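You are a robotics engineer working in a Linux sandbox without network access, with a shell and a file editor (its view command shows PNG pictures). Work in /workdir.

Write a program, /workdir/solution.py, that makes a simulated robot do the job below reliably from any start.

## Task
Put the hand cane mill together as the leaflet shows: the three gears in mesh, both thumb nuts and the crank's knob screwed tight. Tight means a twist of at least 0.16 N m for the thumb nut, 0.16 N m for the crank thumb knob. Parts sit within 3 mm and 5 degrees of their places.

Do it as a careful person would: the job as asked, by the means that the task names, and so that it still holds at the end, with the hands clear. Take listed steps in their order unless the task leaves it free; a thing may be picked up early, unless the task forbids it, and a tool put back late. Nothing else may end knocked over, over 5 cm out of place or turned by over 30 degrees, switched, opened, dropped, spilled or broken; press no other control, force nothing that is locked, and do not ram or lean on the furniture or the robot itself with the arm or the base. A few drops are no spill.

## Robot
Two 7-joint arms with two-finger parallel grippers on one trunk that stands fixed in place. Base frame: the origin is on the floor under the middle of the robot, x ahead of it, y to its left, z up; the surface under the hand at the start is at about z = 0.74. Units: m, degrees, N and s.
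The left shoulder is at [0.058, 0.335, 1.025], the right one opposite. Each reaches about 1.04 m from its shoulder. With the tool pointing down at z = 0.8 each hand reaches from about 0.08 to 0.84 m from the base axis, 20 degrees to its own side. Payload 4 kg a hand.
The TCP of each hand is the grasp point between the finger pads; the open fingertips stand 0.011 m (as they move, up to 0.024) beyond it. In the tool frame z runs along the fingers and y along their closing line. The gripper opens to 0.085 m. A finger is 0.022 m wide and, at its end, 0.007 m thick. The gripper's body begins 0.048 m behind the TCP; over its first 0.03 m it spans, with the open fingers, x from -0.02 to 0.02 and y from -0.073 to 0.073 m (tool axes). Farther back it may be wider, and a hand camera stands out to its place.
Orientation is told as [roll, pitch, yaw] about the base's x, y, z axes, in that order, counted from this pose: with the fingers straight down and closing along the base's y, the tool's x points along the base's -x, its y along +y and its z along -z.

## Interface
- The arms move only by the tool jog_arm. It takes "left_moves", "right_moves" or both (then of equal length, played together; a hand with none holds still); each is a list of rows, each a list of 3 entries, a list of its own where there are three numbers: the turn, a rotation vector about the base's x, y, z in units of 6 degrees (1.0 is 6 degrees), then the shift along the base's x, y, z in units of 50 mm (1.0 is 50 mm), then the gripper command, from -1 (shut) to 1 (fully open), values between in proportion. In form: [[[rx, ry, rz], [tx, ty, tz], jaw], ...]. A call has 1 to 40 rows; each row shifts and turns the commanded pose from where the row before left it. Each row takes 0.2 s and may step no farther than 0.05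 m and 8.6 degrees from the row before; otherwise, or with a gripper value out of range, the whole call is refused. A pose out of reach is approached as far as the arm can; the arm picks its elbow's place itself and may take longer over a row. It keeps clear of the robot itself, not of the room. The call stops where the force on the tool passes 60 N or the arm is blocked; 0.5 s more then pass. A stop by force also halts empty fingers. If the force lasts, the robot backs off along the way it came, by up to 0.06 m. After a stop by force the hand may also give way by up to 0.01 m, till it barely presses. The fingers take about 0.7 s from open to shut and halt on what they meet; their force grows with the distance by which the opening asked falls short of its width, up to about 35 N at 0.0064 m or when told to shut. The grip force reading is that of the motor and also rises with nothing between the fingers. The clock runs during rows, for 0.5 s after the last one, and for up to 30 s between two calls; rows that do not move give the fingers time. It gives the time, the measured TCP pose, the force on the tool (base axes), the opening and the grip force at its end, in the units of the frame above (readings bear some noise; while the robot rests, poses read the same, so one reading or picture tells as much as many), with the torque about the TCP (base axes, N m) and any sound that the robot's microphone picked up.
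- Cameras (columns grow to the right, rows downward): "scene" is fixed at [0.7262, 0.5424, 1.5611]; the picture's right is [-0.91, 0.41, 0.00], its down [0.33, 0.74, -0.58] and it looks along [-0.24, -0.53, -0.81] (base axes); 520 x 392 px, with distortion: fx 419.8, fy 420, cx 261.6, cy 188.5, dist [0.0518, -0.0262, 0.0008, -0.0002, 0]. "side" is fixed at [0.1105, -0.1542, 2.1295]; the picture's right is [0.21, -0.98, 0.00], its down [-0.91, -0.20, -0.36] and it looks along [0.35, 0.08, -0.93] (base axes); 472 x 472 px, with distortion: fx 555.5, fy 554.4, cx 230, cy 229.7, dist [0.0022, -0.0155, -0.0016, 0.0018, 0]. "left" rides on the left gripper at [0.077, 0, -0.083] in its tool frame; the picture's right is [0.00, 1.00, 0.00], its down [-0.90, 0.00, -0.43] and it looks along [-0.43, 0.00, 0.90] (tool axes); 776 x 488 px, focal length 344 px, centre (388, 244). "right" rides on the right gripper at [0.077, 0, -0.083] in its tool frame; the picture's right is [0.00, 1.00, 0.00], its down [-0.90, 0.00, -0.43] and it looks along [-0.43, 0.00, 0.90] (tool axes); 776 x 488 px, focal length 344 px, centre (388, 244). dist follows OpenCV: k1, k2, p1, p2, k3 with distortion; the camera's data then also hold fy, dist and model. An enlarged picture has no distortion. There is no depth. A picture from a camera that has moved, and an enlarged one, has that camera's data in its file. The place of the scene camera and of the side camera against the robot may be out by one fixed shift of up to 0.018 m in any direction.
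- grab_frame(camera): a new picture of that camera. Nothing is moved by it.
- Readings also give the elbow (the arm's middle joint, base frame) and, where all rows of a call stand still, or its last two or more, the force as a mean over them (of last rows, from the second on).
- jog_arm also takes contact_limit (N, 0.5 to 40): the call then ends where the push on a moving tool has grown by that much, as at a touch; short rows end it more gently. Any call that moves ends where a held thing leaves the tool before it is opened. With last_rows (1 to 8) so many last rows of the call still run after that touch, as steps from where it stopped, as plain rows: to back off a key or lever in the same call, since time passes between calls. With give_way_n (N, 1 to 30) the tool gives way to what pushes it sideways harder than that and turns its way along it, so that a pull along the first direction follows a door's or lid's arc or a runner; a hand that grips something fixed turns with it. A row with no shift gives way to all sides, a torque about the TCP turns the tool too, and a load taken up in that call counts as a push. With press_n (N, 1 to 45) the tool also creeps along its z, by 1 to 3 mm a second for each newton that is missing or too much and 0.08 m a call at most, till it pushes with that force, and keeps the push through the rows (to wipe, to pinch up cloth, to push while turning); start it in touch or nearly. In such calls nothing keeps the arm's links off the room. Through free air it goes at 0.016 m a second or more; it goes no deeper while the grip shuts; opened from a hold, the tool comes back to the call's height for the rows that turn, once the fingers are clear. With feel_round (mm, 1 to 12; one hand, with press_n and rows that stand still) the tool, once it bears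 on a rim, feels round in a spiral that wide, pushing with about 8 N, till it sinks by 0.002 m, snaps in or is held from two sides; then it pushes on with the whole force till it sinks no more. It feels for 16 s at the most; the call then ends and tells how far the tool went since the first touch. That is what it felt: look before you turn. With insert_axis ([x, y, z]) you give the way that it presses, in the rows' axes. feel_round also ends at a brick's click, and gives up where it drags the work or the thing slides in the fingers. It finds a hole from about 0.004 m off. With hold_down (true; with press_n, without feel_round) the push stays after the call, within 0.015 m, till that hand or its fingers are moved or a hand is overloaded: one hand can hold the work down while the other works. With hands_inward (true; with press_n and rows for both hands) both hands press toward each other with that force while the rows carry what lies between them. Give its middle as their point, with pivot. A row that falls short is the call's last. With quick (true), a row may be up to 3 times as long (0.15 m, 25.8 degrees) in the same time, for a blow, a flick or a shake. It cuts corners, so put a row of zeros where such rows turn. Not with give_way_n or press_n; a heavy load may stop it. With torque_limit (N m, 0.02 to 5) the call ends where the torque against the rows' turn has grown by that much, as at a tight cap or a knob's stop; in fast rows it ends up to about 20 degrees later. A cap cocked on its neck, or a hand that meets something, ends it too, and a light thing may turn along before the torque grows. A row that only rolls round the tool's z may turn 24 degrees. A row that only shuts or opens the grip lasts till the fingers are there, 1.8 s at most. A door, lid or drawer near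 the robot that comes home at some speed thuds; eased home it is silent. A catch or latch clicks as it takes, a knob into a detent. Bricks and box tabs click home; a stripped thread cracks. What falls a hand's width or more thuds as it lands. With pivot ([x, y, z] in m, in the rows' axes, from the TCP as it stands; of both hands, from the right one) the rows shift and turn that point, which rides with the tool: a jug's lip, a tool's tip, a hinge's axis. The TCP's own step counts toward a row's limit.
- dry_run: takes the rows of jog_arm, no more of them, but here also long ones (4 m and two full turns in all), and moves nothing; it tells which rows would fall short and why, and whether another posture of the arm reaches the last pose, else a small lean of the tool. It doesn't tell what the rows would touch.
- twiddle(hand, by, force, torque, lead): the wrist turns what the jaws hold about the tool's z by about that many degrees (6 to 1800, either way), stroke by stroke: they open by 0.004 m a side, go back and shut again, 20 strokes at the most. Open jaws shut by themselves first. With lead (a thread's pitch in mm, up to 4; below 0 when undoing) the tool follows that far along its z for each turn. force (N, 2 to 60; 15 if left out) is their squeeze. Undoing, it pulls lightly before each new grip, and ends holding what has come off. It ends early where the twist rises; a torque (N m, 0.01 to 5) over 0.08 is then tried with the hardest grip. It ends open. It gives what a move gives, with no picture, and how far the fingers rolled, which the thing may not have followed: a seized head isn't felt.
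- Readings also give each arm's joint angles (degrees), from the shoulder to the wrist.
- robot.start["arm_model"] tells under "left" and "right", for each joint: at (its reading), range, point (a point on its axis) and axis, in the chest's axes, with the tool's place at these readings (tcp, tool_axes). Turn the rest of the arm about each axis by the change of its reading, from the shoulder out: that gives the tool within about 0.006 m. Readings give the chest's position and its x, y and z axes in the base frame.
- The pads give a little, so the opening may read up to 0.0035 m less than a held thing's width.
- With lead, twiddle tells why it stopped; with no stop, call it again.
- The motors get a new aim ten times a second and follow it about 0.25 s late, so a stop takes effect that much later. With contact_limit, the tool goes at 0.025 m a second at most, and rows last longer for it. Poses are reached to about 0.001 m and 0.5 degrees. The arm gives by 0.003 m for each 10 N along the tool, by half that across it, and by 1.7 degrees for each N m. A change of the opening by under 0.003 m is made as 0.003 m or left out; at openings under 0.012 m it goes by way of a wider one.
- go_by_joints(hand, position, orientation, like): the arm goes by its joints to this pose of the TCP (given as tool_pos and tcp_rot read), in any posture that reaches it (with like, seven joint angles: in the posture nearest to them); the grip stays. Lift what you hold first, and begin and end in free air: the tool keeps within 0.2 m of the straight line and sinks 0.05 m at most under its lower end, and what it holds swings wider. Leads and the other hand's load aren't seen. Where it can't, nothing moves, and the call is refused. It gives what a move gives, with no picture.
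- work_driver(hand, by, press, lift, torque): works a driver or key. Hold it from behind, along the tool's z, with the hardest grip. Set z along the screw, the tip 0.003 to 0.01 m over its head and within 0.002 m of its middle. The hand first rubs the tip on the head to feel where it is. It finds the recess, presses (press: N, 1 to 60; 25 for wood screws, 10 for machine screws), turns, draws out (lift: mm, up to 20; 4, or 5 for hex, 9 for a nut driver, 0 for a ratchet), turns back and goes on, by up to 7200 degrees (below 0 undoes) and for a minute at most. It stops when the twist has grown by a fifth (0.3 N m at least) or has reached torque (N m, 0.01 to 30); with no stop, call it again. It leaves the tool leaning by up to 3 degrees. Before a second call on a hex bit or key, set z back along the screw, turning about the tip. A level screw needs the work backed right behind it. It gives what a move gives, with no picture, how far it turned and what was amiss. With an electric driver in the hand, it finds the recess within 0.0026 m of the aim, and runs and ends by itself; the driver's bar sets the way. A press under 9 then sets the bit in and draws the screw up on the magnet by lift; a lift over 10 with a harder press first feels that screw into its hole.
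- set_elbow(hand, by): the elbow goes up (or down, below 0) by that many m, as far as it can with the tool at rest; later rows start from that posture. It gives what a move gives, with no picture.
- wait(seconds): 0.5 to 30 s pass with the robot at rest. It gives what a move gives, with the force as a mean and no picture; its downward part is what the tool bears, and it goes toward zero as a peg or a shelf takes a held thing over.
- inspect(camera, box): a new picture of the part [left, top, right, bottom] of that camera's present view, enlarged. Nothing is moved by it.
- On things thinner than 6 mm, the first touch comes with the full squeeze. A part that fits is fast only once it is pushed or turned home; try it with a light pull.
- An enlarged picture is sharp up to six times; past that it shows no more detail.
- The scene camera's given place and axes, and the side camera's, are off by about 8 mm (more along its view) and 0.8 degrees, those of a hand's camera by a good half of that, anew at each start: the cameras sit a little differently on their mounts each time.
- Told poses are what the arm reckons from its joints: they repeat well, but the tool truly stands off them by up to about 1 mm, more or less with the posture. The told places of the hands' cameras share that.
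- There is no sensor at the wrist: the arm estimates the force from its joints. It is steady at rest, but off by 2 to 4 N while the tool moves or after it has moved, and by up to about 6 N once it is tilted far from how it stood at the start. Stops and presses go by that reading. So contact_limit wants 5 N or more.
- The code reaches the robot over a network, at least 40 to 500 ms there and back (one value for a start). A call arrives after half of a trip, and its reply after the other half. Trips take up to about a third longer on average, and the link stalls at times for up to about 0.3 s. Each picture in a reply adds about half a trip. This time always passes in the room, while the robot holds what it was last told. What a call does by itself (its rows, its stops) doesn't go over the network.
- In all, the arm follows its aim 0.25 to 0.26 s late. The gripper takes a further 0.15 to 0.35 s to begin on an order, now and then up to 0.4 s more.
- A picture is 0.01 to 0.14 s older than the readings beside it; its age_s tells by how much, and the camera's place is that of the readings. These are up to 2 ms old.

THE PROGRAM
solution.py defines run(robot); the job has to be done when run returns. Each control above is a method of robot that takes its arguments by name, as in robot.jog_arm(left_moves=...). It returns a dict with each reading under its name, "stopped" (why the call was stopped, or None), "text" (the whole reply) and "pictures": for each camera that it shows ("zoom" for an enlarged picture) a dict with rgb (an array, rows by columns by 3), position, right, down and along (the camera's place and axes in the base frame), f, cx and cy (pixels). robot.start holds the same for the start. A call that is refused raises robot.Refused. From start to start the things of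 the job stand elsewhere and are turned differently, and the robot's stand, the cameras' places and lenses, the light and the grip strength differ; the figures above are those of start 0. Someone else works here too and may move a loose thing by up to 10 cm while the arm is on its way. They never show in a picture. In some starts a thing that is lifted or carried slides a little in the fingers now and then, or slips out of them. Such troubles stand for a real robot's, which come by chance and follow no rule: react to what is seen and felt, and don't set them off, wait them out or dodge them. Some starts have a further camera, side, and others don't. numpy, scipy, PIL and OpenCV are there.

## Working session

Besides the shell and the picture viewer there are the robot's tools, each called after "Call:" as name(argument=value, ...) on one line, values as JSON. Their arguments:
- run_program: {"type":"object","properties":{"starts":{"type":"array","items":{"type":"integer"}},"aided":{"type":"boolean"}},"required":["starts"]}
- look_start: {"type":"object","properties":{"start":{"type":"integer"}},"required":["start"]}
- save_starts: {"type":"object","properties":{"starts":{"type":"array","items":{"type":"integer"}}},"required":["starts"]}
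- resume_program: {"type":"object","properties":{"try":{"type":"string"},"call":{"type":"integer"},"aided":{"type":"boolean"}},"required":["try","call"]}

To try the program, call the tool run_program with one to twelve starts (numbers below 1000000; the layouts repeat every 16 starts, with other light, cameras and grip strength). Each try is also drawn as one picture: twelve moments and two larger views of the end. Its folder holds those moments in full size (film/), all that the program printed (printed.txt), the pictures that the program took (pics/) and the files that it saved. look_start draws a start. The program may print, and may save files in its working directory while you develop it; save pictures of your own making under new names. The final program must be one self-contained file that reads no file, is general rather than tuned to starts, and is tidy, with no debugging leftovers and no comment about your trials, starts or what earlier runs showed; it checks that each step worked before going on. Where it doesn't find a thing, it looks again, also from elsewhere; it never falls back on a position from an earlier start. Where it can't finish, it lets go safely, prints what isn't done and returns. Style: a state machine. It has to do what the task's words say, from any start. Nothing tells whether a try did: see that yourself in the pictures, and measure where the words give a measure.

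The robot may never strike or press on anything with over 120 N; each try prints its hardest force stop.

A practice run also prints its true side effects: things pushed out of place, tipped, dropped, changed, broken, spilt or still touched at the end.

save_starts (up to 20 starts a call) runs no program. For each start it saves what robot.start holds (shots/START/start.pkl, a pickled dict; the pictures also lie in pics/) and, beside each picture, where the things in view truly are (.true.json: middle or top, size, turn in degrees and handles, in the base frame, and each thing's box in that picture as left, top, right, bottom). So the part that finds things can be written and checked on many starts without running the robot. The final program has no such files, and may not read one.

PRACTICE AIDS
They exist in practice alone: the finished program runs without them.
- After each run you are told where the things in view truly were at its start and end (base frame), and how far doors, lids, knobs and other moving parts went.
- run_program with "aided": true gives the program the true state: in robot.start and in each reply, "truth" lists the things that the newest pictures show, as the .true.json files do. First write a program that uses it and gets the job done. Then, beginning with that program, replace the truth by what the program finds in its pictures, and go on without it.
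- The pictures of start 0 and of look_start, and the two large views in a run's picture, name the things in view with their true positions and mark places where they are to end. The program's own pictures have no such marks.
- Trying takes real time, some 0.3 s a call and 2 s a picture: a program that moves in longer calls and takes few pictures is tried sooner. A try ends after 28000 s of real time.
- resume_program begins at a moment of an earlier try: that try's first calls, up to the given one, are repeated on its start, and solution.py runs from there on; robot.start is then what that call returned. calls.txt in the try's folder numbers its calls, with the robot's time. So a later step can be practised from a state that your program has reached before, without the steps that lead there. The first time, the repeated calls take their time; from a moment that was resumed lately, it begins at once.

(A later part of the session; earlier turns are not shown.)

View /tmp/a.png

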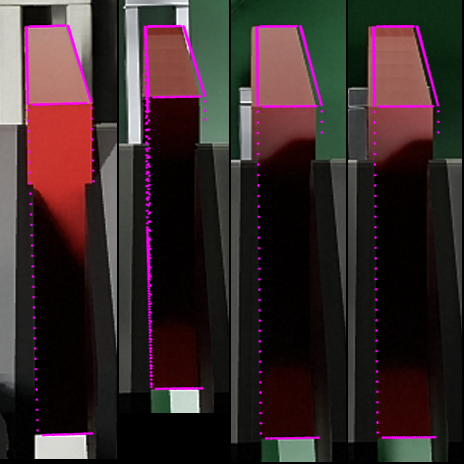

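```bash
cd /workdir && ls && wc -l src/*.py
```

```text
bak
dev
pics
runs
shots
solution.py
src
start0
truth_all.txt
    15 src/00_header.py
   298 src/10_geometry.py
   199 src/20_shapes.py
    61 src/22_gripper.py
   220 src/30_vision.py
   153 src/32_search.py
    69 src/34_calibration.py
   156 src/36_kinds.py
   129 src/40_scene.py
   238 src/42_arm.py
   359 src/44_planning.py
    74 src/46_looking.py
   259 src/48_finding.py
   132 src/50_survey.py
   518 src/60_job.py
  2880 total
```

```bash
cd /workdir && cat src/00_header.py src/60_job.py
```

```text
"""Assembles the hand cane mill in the order of its leaflet."""

import collections
import contextlib
import copy
import enum
import functools
import itertools

import cv2
import numpy as np
from scipy.optimize import least_squares
from scipy.spatial.transform import Rotation


# ---------------------------------------------------------------- the job

LOOKOUT = 60 * MM
THREAD_START = 9.5 * MM
SQUARE_PLAY = 3.5
TWISTS = (0.25,) * 6 + (0.19,) * 3
MOST_TROUBLES = 12


class State(enum.Enum):
    EXPLORE = enum.auto()
    SEEK = enum.auto()
    CHOOSE = enum.auto()
    EXAMINE = enum.auto()
    TAKE = enum.auto()
    PASS = enum.auto()
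    SET_DOWN = enum.auto()
    STEADY = enum.auto()
    CARRY = enum.auto()
    AIM = enum.auto()
    INSERT = enum.auto()
    SCREW = enum.auto()
    RELEASE = enum.auto()
    PRESS = enum.auto()
    CHECK = enum.auto()
    RECOVER = enum.auto()
    FINISH = enum.auto()
    END = enum.auto()


class Job:
    """The state machine: each state's method does one thing and returns the next state."""

    def __init__(self, robot):
        self.link = Link(robot)
        self.arms = left, right = Arm(self.link, "left"), Arm(self.link, "right")
        left.other, right.other = right, left
        self.scene = self.step = self.planner = self.taking = self.placing = None
        self.arm = self.part = self.seat = self.steadier = None
        self.keying, self.clearing, self.stuck = 0.0, False, False
        self.troubles = self.troubles_in_hand = self.searches = self.sought = 0

    def run(self):
        state = State.EXPLORE
        state = DEV.__dict__.get('first', state)  #DEV
        while state is not State.END:
            DEV.enter(self, state)  #DEV
            try:
                state = getattr(self, "on_" + state.name.lower())()
            except (Trouble, ValueError, IndexError, cv2.error) as trouble:
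                DEV.log('TROUBLE', trouble if isinstance(trouble, Trouble) else __import__('traceback').format_exc())  #DEV
                print(f"{state.name.lower()}: {trouble}")
                self.troubles, self.stuck = self.troubles + 1, isinstance(trouble, NoWay)
                state = State.RECOVER if self.troubles <= MOST_TROUBLES else State.FINISH

    def open_steps(self):
        return [step for step in STEPS if not (self.scene and self.scene.seated_at(step))]

    # ---- finding the parts

    def on_explore(self):
        base, views = find_base(self.arms), []
        for arm in self.arms[::-1]:
            park(unexplored(base), arm.other)
            calibration = calibrate(unexplored(base), arm)
            taken = survey(unexplored(calibration.base), arm)
            calibration.refine(taken)
            calibration.balance(taken)
            base = calibration.base if arm.side < 0 else base
            arm.bias = calibration.base.p - base.p
            views += [view.shifted(-arm.bias) for view in taken]
        DEV.survey(views, base)  #DEV
        scene = Scene(base)
        scene.clutter = [find_leaflet(scene, views), *find_cloths(scene, views)]
        find_parts(scene, views, FAINT)
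        self.scene = scene
        return State.SEEK if any(map(scene.missing, KINDS)) else State.CHOOSE

    def search(self, views, near):
        """Take stock of what the views clearly show, and return the fainter signs too."""
        DEV.survey(views, self.scene.base)  #DEV
        forget_absent(self.scene, views)
        return find_parts(self.scene, views, SURE, near)

    def search_round(self, spot, leans, count):
        scene, arm = wary(self.scene), min(self.arms, key=lambda arm: np.linalg.norm(arm.shoulder - spot))
        park(scene, arm.other)
        views = [arm.look().shifted(-arm.bias) for _ in look_around(scene, arm, spot, (0.33, 0.38), leans, count)]
        return self.search(views, (spot, 0.2))

    def on_seek(self):
        """Look for the missing parts: round the places where they were, else all over the table and behind the mill.

        The longer a part is missed, the fainter a sign of it counts.
        """
        scene, signs, self.part = self.scene, [], None
        for arm in self.arms:
            rise(arm, 35 * MM)
            arm.set_jaws(FULL_OPENING)
        while self.sought < len(scene.vacated):
            part, self.sought = scene.vacated[self.sought], self.sought + 1
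            if scene.missing(part.kind):
                signs += self.search_round(np.append(part.middle[:2], TABLE_HEIGHT + 20 * MM), (0, 20, 30), 3)
        if any(map(scene.missing, KINDS)):
            offset, views = 0.08 * ((self.searches + 1) % 3 - 0.5), []
            for arm in self.arms:
                park(wary(scene), arm.other)
                views += [view.shifted(-arm.bias) for view in survey(wary(scene), arm, offset)]
            signs += self.search(views, (scene.base.p, 1.0) if self.searches else None)
            if any(map(scene.missing, KINDS)):
                signs += self.search_round(scene.base.p, (25, 40, 50), 5)
            adopt(scene, signs, FAINT - 0.03 * min(self.searches, 3))
            self.searches, self.sought = self.searches + 1, len(scene.vacated)
        return State.CHOOSE

    def plan(self, parts):
        """Choose one of the parts, an arm and a grip, and tell whether that can be done."""
        self.planner = Planner(self.scene, self.step)
        self.taking = self.planner.best_taking(self.arms, parts)
        if self.taking:
            self.arm, self.part = self.taking.arm, self.taking.part
            DEV.log('plan', self.step.kind.name, self.arm.name, 'cost', self.taking.cost, 'width', self.taking.grip.width, self.taking.grip.opening, 'lean', angle_between((self.part.pose @ self.taking.grip.tool).axis, -UP), 'at', self.part.middle * 1000, 'tilt', self.part.pose.tilt)  #DEV
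        return bool(self.taking)

    def on_choose(self):
        """Choose the next part of the leaflet, or a part that has to be put out of its way first."""
        scene, self.part, self.clearing = self.scene, None, False
        if not self.open_steps():
            return State.FINISH
        self.step = step = self.open_steps()[0]
        begun = [part for part in scene.loose(step.kind) if over_seat(part, scene.base @ step.seat)]
        parts = begun or scene.strays(step.kind) or scene.loose(step.kind)
        if not parts:
            return State.SEEK if self.searches < 3 else State.FINISH
        if self.plan(parts):
            return State.TAKE if begun else State.EXAMINE
        for other in filter(None, (in_the_way(scene, self.arms, step, part) for part in parts)):
            self.step, self.clearing = next(later for later in self.open_steps() if later.kind is other.kind), True
            if self.plan([other]):
                return State.EXAMINE
        scene.forget(parts[0])
        raise Trouble(f"no grip is found for the {step.kind.name}")

    def on_examine(self):
        """See from two sides exactly how the chosen part lies, and whether its neighbours are still there."""
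        scene, arm, part, close, wide = self.scene, self.arm, self.part, [], []
        park(scene, arm.other)
        arm.set_jaws(FULL_OPENING)
        for _ in look_around(scene, arm, part.middle, (0.23, 0.29), (0, 20, 35), 2, part):
            close.append(arm.look(part.middle, 1.1 * part.shape.radius + 14 * MM))
            wide.append(arm.look())
        found = identify(scene, part, close)
        DEV.log('examined', found.kind.name, found.score, (found.pose(found.kind.shape.middle) - part.middle) * 1000, 'tilt', found.pose.tilt); [DEV.show('exam%d' % k, v, [(found.kind.shape, found.pose)], scene.occluders(part)) for k, v in enumerate(close)]; DEV.survey(close, scene.base, 'exam')  #DEV
        if found.score < 0.3:
            scene.forget(part)
            raise Trouble(f"the {part.kind.name} is not where it was")
        part.pose = found.pose
        if found.kind is not part.kind and scene.loose(found.kind):
            part.trade_kinds(scene.loose(found.kind)[0])
            raise Trouble(f"the {found.kind.name} was taken for another roller")
        if forget_absent(scene, wide):
            raise Trouble("a part has been moved")
        if not self.plan([part]):
            raise Trouble(f"no grip is found for the {part.kind.name}")
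        return State.TAKE

    # ---- getting hold of the part

    def grasp(self, arm, grip):
        """Come to the part, look at it closely and pinch it."""
        part = self.part
        arm.span = grip.width
        arm.set_jaws(grip.opening)
        travel(self.scene, arm, (part.pose @ grip.tool).backed(STANDOFF))
        view = arm.look(part.middle, part.shape.radius * 1.2 + 8 * MM)
        fit = refit(part, view, self.scene.occluders(part), arm.other.load is part)
        DEV.log('refit', fit.support, (fit.pose.p - part.pose.p) * 1000, rotvec(fit.pose.R @ part.pose.R.T)); DEV.show('take', view, [(part.shape, fit.pose)])  #DEV
        if fit.support < 0.3:
            raise Trouble(f"the {part.kind.name} doesn't show where it was")
        part.pose = fit.pose
        tool = part.pose @ grip.tool
        arm.move(tool.backed(35 * MM))
        arm.feel(tool, 10)
        arm.set_jaws(0)
        DEV.log('shut', arm.read('gripper_width') * 1000, arm.read('grip_force'), tool.local(arm.pose.p) * 1000, arm.read('ft_force'))  #DEV
        if not arm.pinching:
            arm.shunned.append(tool)
            raise Trouble(f"the {part.kind.name} is not between the fingers")
        arm.load, self.troubles_in_hand = part, 0
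        arm.hold = grip.hold.shifted(arm.pose.local(tool.p) * [1, 0, 1])

    def let_go(self, arm, back=STANDOFF):
        arm.load = None
        arm.set_jaws(max(arm.opening, arm.span + 2 * LETTING_GO + 1))
        arm.move(arm.aim.backed(back), 0.02)

    def look_at_load(self):
        """See how the part sits in the fingers, and tell whether that has changed much."""
        arm, part, before = self.arm, self.part, self.arm.hold
        if not arm.pinching:
            raise Trouble(f"the {part.kind.name} has slipped")
        view = arm.look(part.middle, part.shape.radius * 1.15 + 3 * MM)
        fit = refit_held(part, arm.pose, view)
        DEV.show('hold', view, [(part.shape, fit.pose)])  #DEV
        if fit.support > 0.3:
            part.pose, arm.hold = fit.pose, arm.pose.inverse() @ fit.pose
        return (before.gap(arm.hold) > (3 * MM, 4)).any()

    def on_take(self):
        arm = self.arm
        park(self.scene, arm.other)
        self.grasp(arm, self.taking.grip)
        self.seat = self.scene.base @ self.step.seat
        if self.threaded_on():
            return State.STEADY if self.step.kind is KNOB else State.SCREW
        if over_seat(self.part, self.seat):
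            arm.move(arm.aim.raised(self.step.entry * MM + HOVER), 0.015)
        else:
            arm.move(arm.aim.raised(30 * MM) if self.taking.grip.cost < MAKESHIFT else arm.aim.backed(STANDOFF), 0.015)
        self.look_at_load()
        return State.CARRY

    def on_pass(self):
        """Hand the part over to the other arm."""
        giver, taker = self.arm, self.arm.other
        meeting = self.planner.meeting(giver, self.part, giver.hold, giver.span)
        if meeting is None:
            return State.SET_DOWN
        DEV.log('meeting', meeting.cost, meeting.grip.width, meeting.pose.p * 1000, (meeting.pose @ giver.hold.inverse()).axis, (meeting.pose @ meeting.grip.tool).axis)  #DEV
        park(self.scene, taker)
        travel(self.scene, giver, meeting.pose @ giver.hold.inverse())
        if self.look_at_load():
            return State.CARRY
        self.grasp(taker, meeting.grip)
        self.arm = taker
        self.let_go(giver)
        park(self.scene, giver)
        self.look_at_load()
        return State.CARRY

    def on_set_down(self):
        """Rest the part on a free place, to take it anew."""
        arm = self.arm
        park(self.scene, arm.other)
        tool = setting_down(self.scene, arm).tool
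        if tool is None:
            raise Trouble(f"there is no place for the {self.part.kind.name}")
        travel(self.scene, arm, tool.raised(30 * MM))
        arm.feel(tool.raised(-8 * MM), 6)
        self.let_go(arm)
        self.troubles += 1
        return State.CHOOSE if self.troubles <= MOST_TROUBLES else State.FINISH

    def on_steady(self):
        """Have the other hand keep the crank from turning with the knob."""
        arm, crank = self.arm.other, self.scene.seated_at(STEPS[-2])
        tool = steadying(self.scene, arm, crank, self.scene.base @ self.step.seat).tool
        if tool is None:
            raise Trouble("the crank can't be held")
        arm.span, self.steadier = 31, None
        arm.set_jaws(arm.span + 2 * SIDE_ROOM)
        travel(self.scene, arm, tool.backed(STANDOFF))
        arm.move(tool.backed(25 * MM))
        arm.feel(tool, 8)
        arm.set_jaws(0)
        DEV.log('steady', arm.read('gripper_width') * 1000, tool.axis, tool.R[:, 0], arm.read('ft_force'))  #DEV
        if not arm.pinching:
            arm.shunned.append(tool)
            raise Trouble("the crank's counterweight is not between the fingers")
        self.steadier = arm
        return State.SCREW if self.threaded_on() else State.CARRY

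    # ---- bringing it to its seat

    def on_carry(self):
        arm = self.arm
        if self.clearing:
            return State.SET_DOWN
        self.placing = self.planner.placing(arm, self.part, arm.hold, arm.span)
        DEV.log('placing', self.placing.cost, self.placing.drop * 1000)  #DEV
        if self.placing is NOWHERE:
            return State.PASS
        if self.step.kind is KNOB and not self.steadier:
            return State.STEADY
        self.seat = self.placing.tool @ arm.hold
        if not self.steadier:
            park(self.scene, arm.other)
        lookout = within_reach(arm, self.placing.tool.raised(self.step.entry * MM + LOOKOUT))
        if self.step.kind in KEYED:
            lookout = peeking(arm, lookout, self.seat.raised(12 * MM).p)
        travel(self.scene, arm, lookout)
        if self.look_at_load():
            raise Trouble(f"the {self.part.kind.name} has shifted in the fingers")
        return State.AIM

    def on_aim(self):
        arm, step, scene, seat = self.arm, self.step, self.scene, self.seat
        held = [(self.part.shape, self.part.pose)]
        view = arm.look(seat.raised(step.entry * MM / 2).p, 0.07)
        fit = fit_pose(scene.mill(), scene.base, [view], stiffness((0.8, 0.8, 0.5), 0.03), 1.2, held)
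        shift = fit.pose.p - scene.base.p
        DEV.log('mill', fit.support, shift * 1000); DEV.show('mill', view, [(scene.mill(), fit.pose)], held)  #DEV
        self.keying = 0.0
        if step.kind in KEYED:
            roller = scene.roller_under(seat)
            view = arm.look(seat.raised(12 * MM).p, 0.025)
            others = held + [(shape, pose.shifted(shift)) for shape, pose in scene.occluders(roller, self.part)]
            fit = refit_square(roller, shift, view, others)
            DEV.log('square', fit.support, fit.count, fit.pose.yaw, 'was', roller.pose.yaw, (fit.pose.p - roller.pose.p - shift) * 1000); DEV.show('square', view, [(SQUARES[roller.kind], fit.pose)], others)  #DEV
            if fit.support > 0.35 and fit.count > 40:
                shift[:2] = (fit.pose.p - roller.pose.p)[:2]
                roller.pose = Pose(roller.pose.p, turn_z(fit.pose.yaw))
            self.keying = scene.keying(seat)
        self.seat = seat.shifted(shift)
        entering = (self.seat.spun(self.keying) @ arm.hold.inverse()).raised(step.entry * MM)
        midway = within_reach(arm, entering.raised(LOOKOUT * 0.7))
        arm.follow(leg(arm.aim, midway, 0.03) + leg(midway, entering.raised(HOVER), 0.03))
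        if self.look_at_load():
            raise Trouble(f"the {self.part.kind.name} has shifted in the fingers")
        return State.INSERT

    def height(self):
        """How far the part in the hand is above its seat."""
        return self.part.pose.p[2] - self.seat.p[2]

    def threaded_on(self):
        return self.step.kind in THREADED and over_seat(self.part, self.seat) and self.height() < THREAD_START

    def spin(self, degrees):
        """Turn the part in the hand about the upright."""
        arm = self.arm
        goal = arm.aim.turned(turn_z(degrees), (arm.aim @ arm.hold).p)
        count = 1 + int(abs(degrees) / 4)
        arm.follow([arm.aim.turned(turn_z(degrees * (k + 1) / count), (goal @ arm.hold).p) for k in range(count)])

    def lower(self, height, enough, remedies):
        """Bring the part down to a height above its seat, trying the remedies where it catches above enough."""
        for remedy in [*remedies, None]:
            self.arm.feel(self.arm.aim.raised(height - self.height()), 8)
            DEV.log('down', 'left', self.height() * 1000, 'xy', (self.part.pose.p - self.seat.p)[:2] * 1000, 'force', self.arm.read('ft_force'))  #DEV
            if self.height() < enough:
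                return
            if remedy:
                remedy()
        raise Trouble(f"the {self.part.kind.name} won't go down")

    def on_insert(self):
        arm, step = self.arm, self.step
        above = self.seat.spun(self.keying).raised((step.entry + 3) * MM)
        arm.settle(above @ arm.hold.inverse(), above.p, 0.5 * MM)
        feel_round = functools.partial(arm.press, 12, feel_round=3)
        remedies = [feel_round, feel_round]

        def wiggles(*turns):
            def wiggle(degrees):
                arm.move(arm.aim.raised(1.5 * MM))
                self.spin(degrees)
            return [functools.partial(wiggle, degrees) for degrees in turns]

        if step.kind in THREADED:
            self.lower(2 * MM, THREAD_START, remedies)
            return State.SCREW
        if step.kind in KEYED:
            on_square = 12.5 * MM if step.kind is GEAR else 2 * MM
            self.lower(on_square, on_square + 2.5 * MM, wiggles(5, -10, 5) + remedies)
            overshoot = np.sign(self.keying) * min(abs(self.keying), SQUARE_PLAY)
            self.spin(wrap(self.seat.yaw - self.part.pose.yaw) - overshoot)
            self.spin(overshoot)
            remedies = wiggles(5, -10, 15, -20)
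        if step.kind is BUSH:
            remedies.insert(0, functools.partial(arm.press, 25))
        drop = self.placing.drop
        self.lower(drop or -1.5 * MM, max(drop + 2 * MM, 5 * MM), remedies)
        return State.RELEASE

    def pinch_anew(self):
        """Let go of the nut on its thread, and take it again as squarely as the arm can."""
        arm = self.arm
        arm.set_jaws(arm.span + 2 * SIDE_ROOM)
        arm.move(most_upright(arm, arm.aim, arm.aim(arm.hold(self.part.shape.middle))), 0.01)
        arm.set_jaws(0)
        DEV.log('anew', angle_between(arm.pose.axis, -UP), arm.read('gripper_width') * 1000, (arm.pose(arm.hold(self.part.shape.middle)) - self.seat(self.part.shape.middle)) * 1000, arm.read('ft_force'))  #DEV
        if not arm.pinching:
            raise Trouble(f"the {self.part.kind.name} is not between the fingers")

    def on_screw(self):
        """Run the nut down until it resists, give it a firm last turn, and feel whether it holds."""
        arm = self.arm
        arm.twiddle(120, TWISTS[0])
        for twist in TWISTS:
            self.pinch_anew()
            if arm.twiddle(1800, twist):
                opening = arm.opening
                arm.move(arm.aim.spun(-20))
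                arm.move(arm.aim.spun(4))
                arm.set_jaws(0)
                arm.play([arm.aim.spun(3 * k) for k in (1, 2, 3, 4, 5, 6, 6, 6)])
                arm.set_jaws(opening)
                if arm.twiddle(90, twist):
                    self.part.tight = True
                    return State.RELEASE
        raise Trouble(f"the {self.part.kind.name} won't get tight")

    def on_release(self):
        self.let_go(self.arm)
        if self.steadier:
            self.let_go(self.steadier)
            self.steadier = None
        return State.PRESS if self.step.kind is BUSH else State.CHECK

    def on_press(self):
        """Push a bush home with the shut fingertips."""
        scene, top = self.scene, (self.scene.base @ self.step.seat).raised(BUSH_HEIGHT * MM).p
        options = {arm: pressing(scene, arm, self.part, top + arm.bias) for arm in self.arms}
        self.arm = arm = min(options, key=lambda arm: options[arm].cost + 20 * (arm is not self.arm))
        tool = options[arm].tool
        if tool is None:
            raise Trouble("the bush can't be reached to press it")
        park(scene, arm.other)
        arm.set_jaws(0)
        travel(scene, arm, tool.raised(16 * MM))
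        arm.feel(tool.raised(-3 * MM), 8)
        DEV.log('press touch', arm.name, (arm.pose.p - tool.p) * 1000, arm.read('ft_force'))  #DEV
        for newtons in (25, 35, 45, 45):
            arm.press(newtons, 10)
            DEV.log('pressed', (arm.pose.p - tool.p) * 1000, arm.read('ft_force'))  #DEV
            arm.move(tool.raised(max(arm.pose.p[2] - tool.p[2], 0) + 6 * MM), 0.005)
            arm.feel(tool.raised(-3 * MM), 8)
            DEV.log('press touch', (arm.pose.p - tool.p) * 1000, arm.read('ft_force'))  #DEV
            if arm.pose.p[2] - tool.p[2] < MM:
                break
        arm.move(arm.aim.raised(10 * MM), 0.01)
        arm.opening = 40
        arm.move(arm.aim.backed(STANDOFF - 20 * MM), 0.02)
        return State.CHECK

    def on_check(self):
        """See whether the part sits in its place; where in doubt, look from two more sides."""
        scene, arm, part, step = self.scene, self.arm, self.part, self.step
        seat = scene.base @ step.seat
        seat = seat.spun(Pose(R=seat.R.T @ part.pose.R).yaw)
        middle, radius = seat(part.shape.middle), part.shape.radius * 1.2 + 25 * MM
        fit = sitting(scene, part, seat, step.entry, [arm.look(middle, radius)])
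        if fit.support < 0.3 or fit.pose.p[2] - seat.p[2] > 2.5 * MM:
            part.pose = seat.raised(step.entry * MM / 2)
            arm.set_jaws(FULL_OPENING)
            views = [arm.look(middle, radius) for _ in look_around(scene, arm, middle, (0.25, 0.3), (35, 50), 2, part)]
            fit = sitting(scene, part, seat, step.entry, views)
        part.pose = fit.pose
        if fit.support < 0.25:
            scene.forget(part)
            raise Trouble(f"the {part.kind.name} is not in its place")
        if fit.pose.p[2] - seat.p[2] > 2.8 * MM or (step.kind in THREADED and not part.tight):
            self.part = None
            raise Trouble(f"the {part.kind.name} is not home")
        part.pose, part.step, part.margin = seat.spun(Pose(R=seat.R.T @ fit.pose.R).yaw), step, 1.2 * MM
        if step.kind in KEYED:
            roller = scene.roller_under(seat)
            roller.pose = Pose(roller.pose.p, part.pose.R)
        self.troubles = self.searches = 0
        for arm in self.arms:
            arm.shunned = []
        return State.CHOOSE

    # ---- when something went wrong, and at the end

    def withdraw(self, arm):
        """Open an empty hand and draw it back, if it is close to anything."""
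        P = arm.pose(fingers_shape(arm.width).skin)
        if any(thing.distance(P) < 20 * MM for thing in self.scene.things() + [arm.other.body]):
            arm.set_jaws(max(arm.opening, arm.span + 2 * SIDE_ROOM, arm.width + 4))
            arm.move(within_reach(arm, arm.aim.backed(STANDOFF)), 0.02)

    def on_recover(self):
        """Get the hands clear, and go on from where the part now is."""
        scene, part = self.scene, self.part
        if scene is None:
            return State.EXPLORE
        self.steadier, dropped = None, False
        for arm in sorted(self.arms, key=lambda arm: arm.load is not None):
            arm.play([arm.aim] * 3)
            if arm.load and not (arm.opening == 0 and arm.width > max(arm.span / 3, 2)):
                arm.load, dropped = None, True
            if arm.load:
                self.arm, arm.span = arm, arm.span if arm.pinching else arm.width
            else:
                self.withdraw(arm)
        seat, loaded = self.step and scene.base @ self.step.seat, self.arm and self.arm.load
        if loaded:
            clear = seat.p[2] + self.step.entry * MM + 2 * HOVER if over_seat(part, seat) else part.pose.p[2] + HOVER
            self.arm.move(within_reach(self.arm, self.arm.aim.raised(max(clear - part.pose.p[2], 0))), 0.015)
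        for arm in self.arms if self.stuck else ():
            park(wary(scene), arm)
        if loaded:
            self.troubles_in_hand += 1
            return State.CARRY if self.troubles_in_hand % 4 else State.SET_DOWN
        if part in scene.parts and over_seat(part, seat):
            return State.CHECK
        if dropped and part in scene.parts:
            scene.forget(part)
        return State.SEEK if self.sought < len(scene.vacated) else State.CHOOSE

    def on_finish(self):
        """Leave nothing in the hands, take them clear of the work, and tell what isn't done."""
        for arm in self.arms if self.scene else ():
            with contextlib.suppress(Trouble, ValueError, IndexError):
                if arm.load:
                    self.arm, self.part = arm, arm.load
                    self.on_set_down()
                self.withdraw(arm)
                park(self.scene, arm)
        for step in self.open_steps():
            print(f"not done: the {step.kind.name} is not fitted")
        return State.END


def run(robot):
    Job(robot).run()
```

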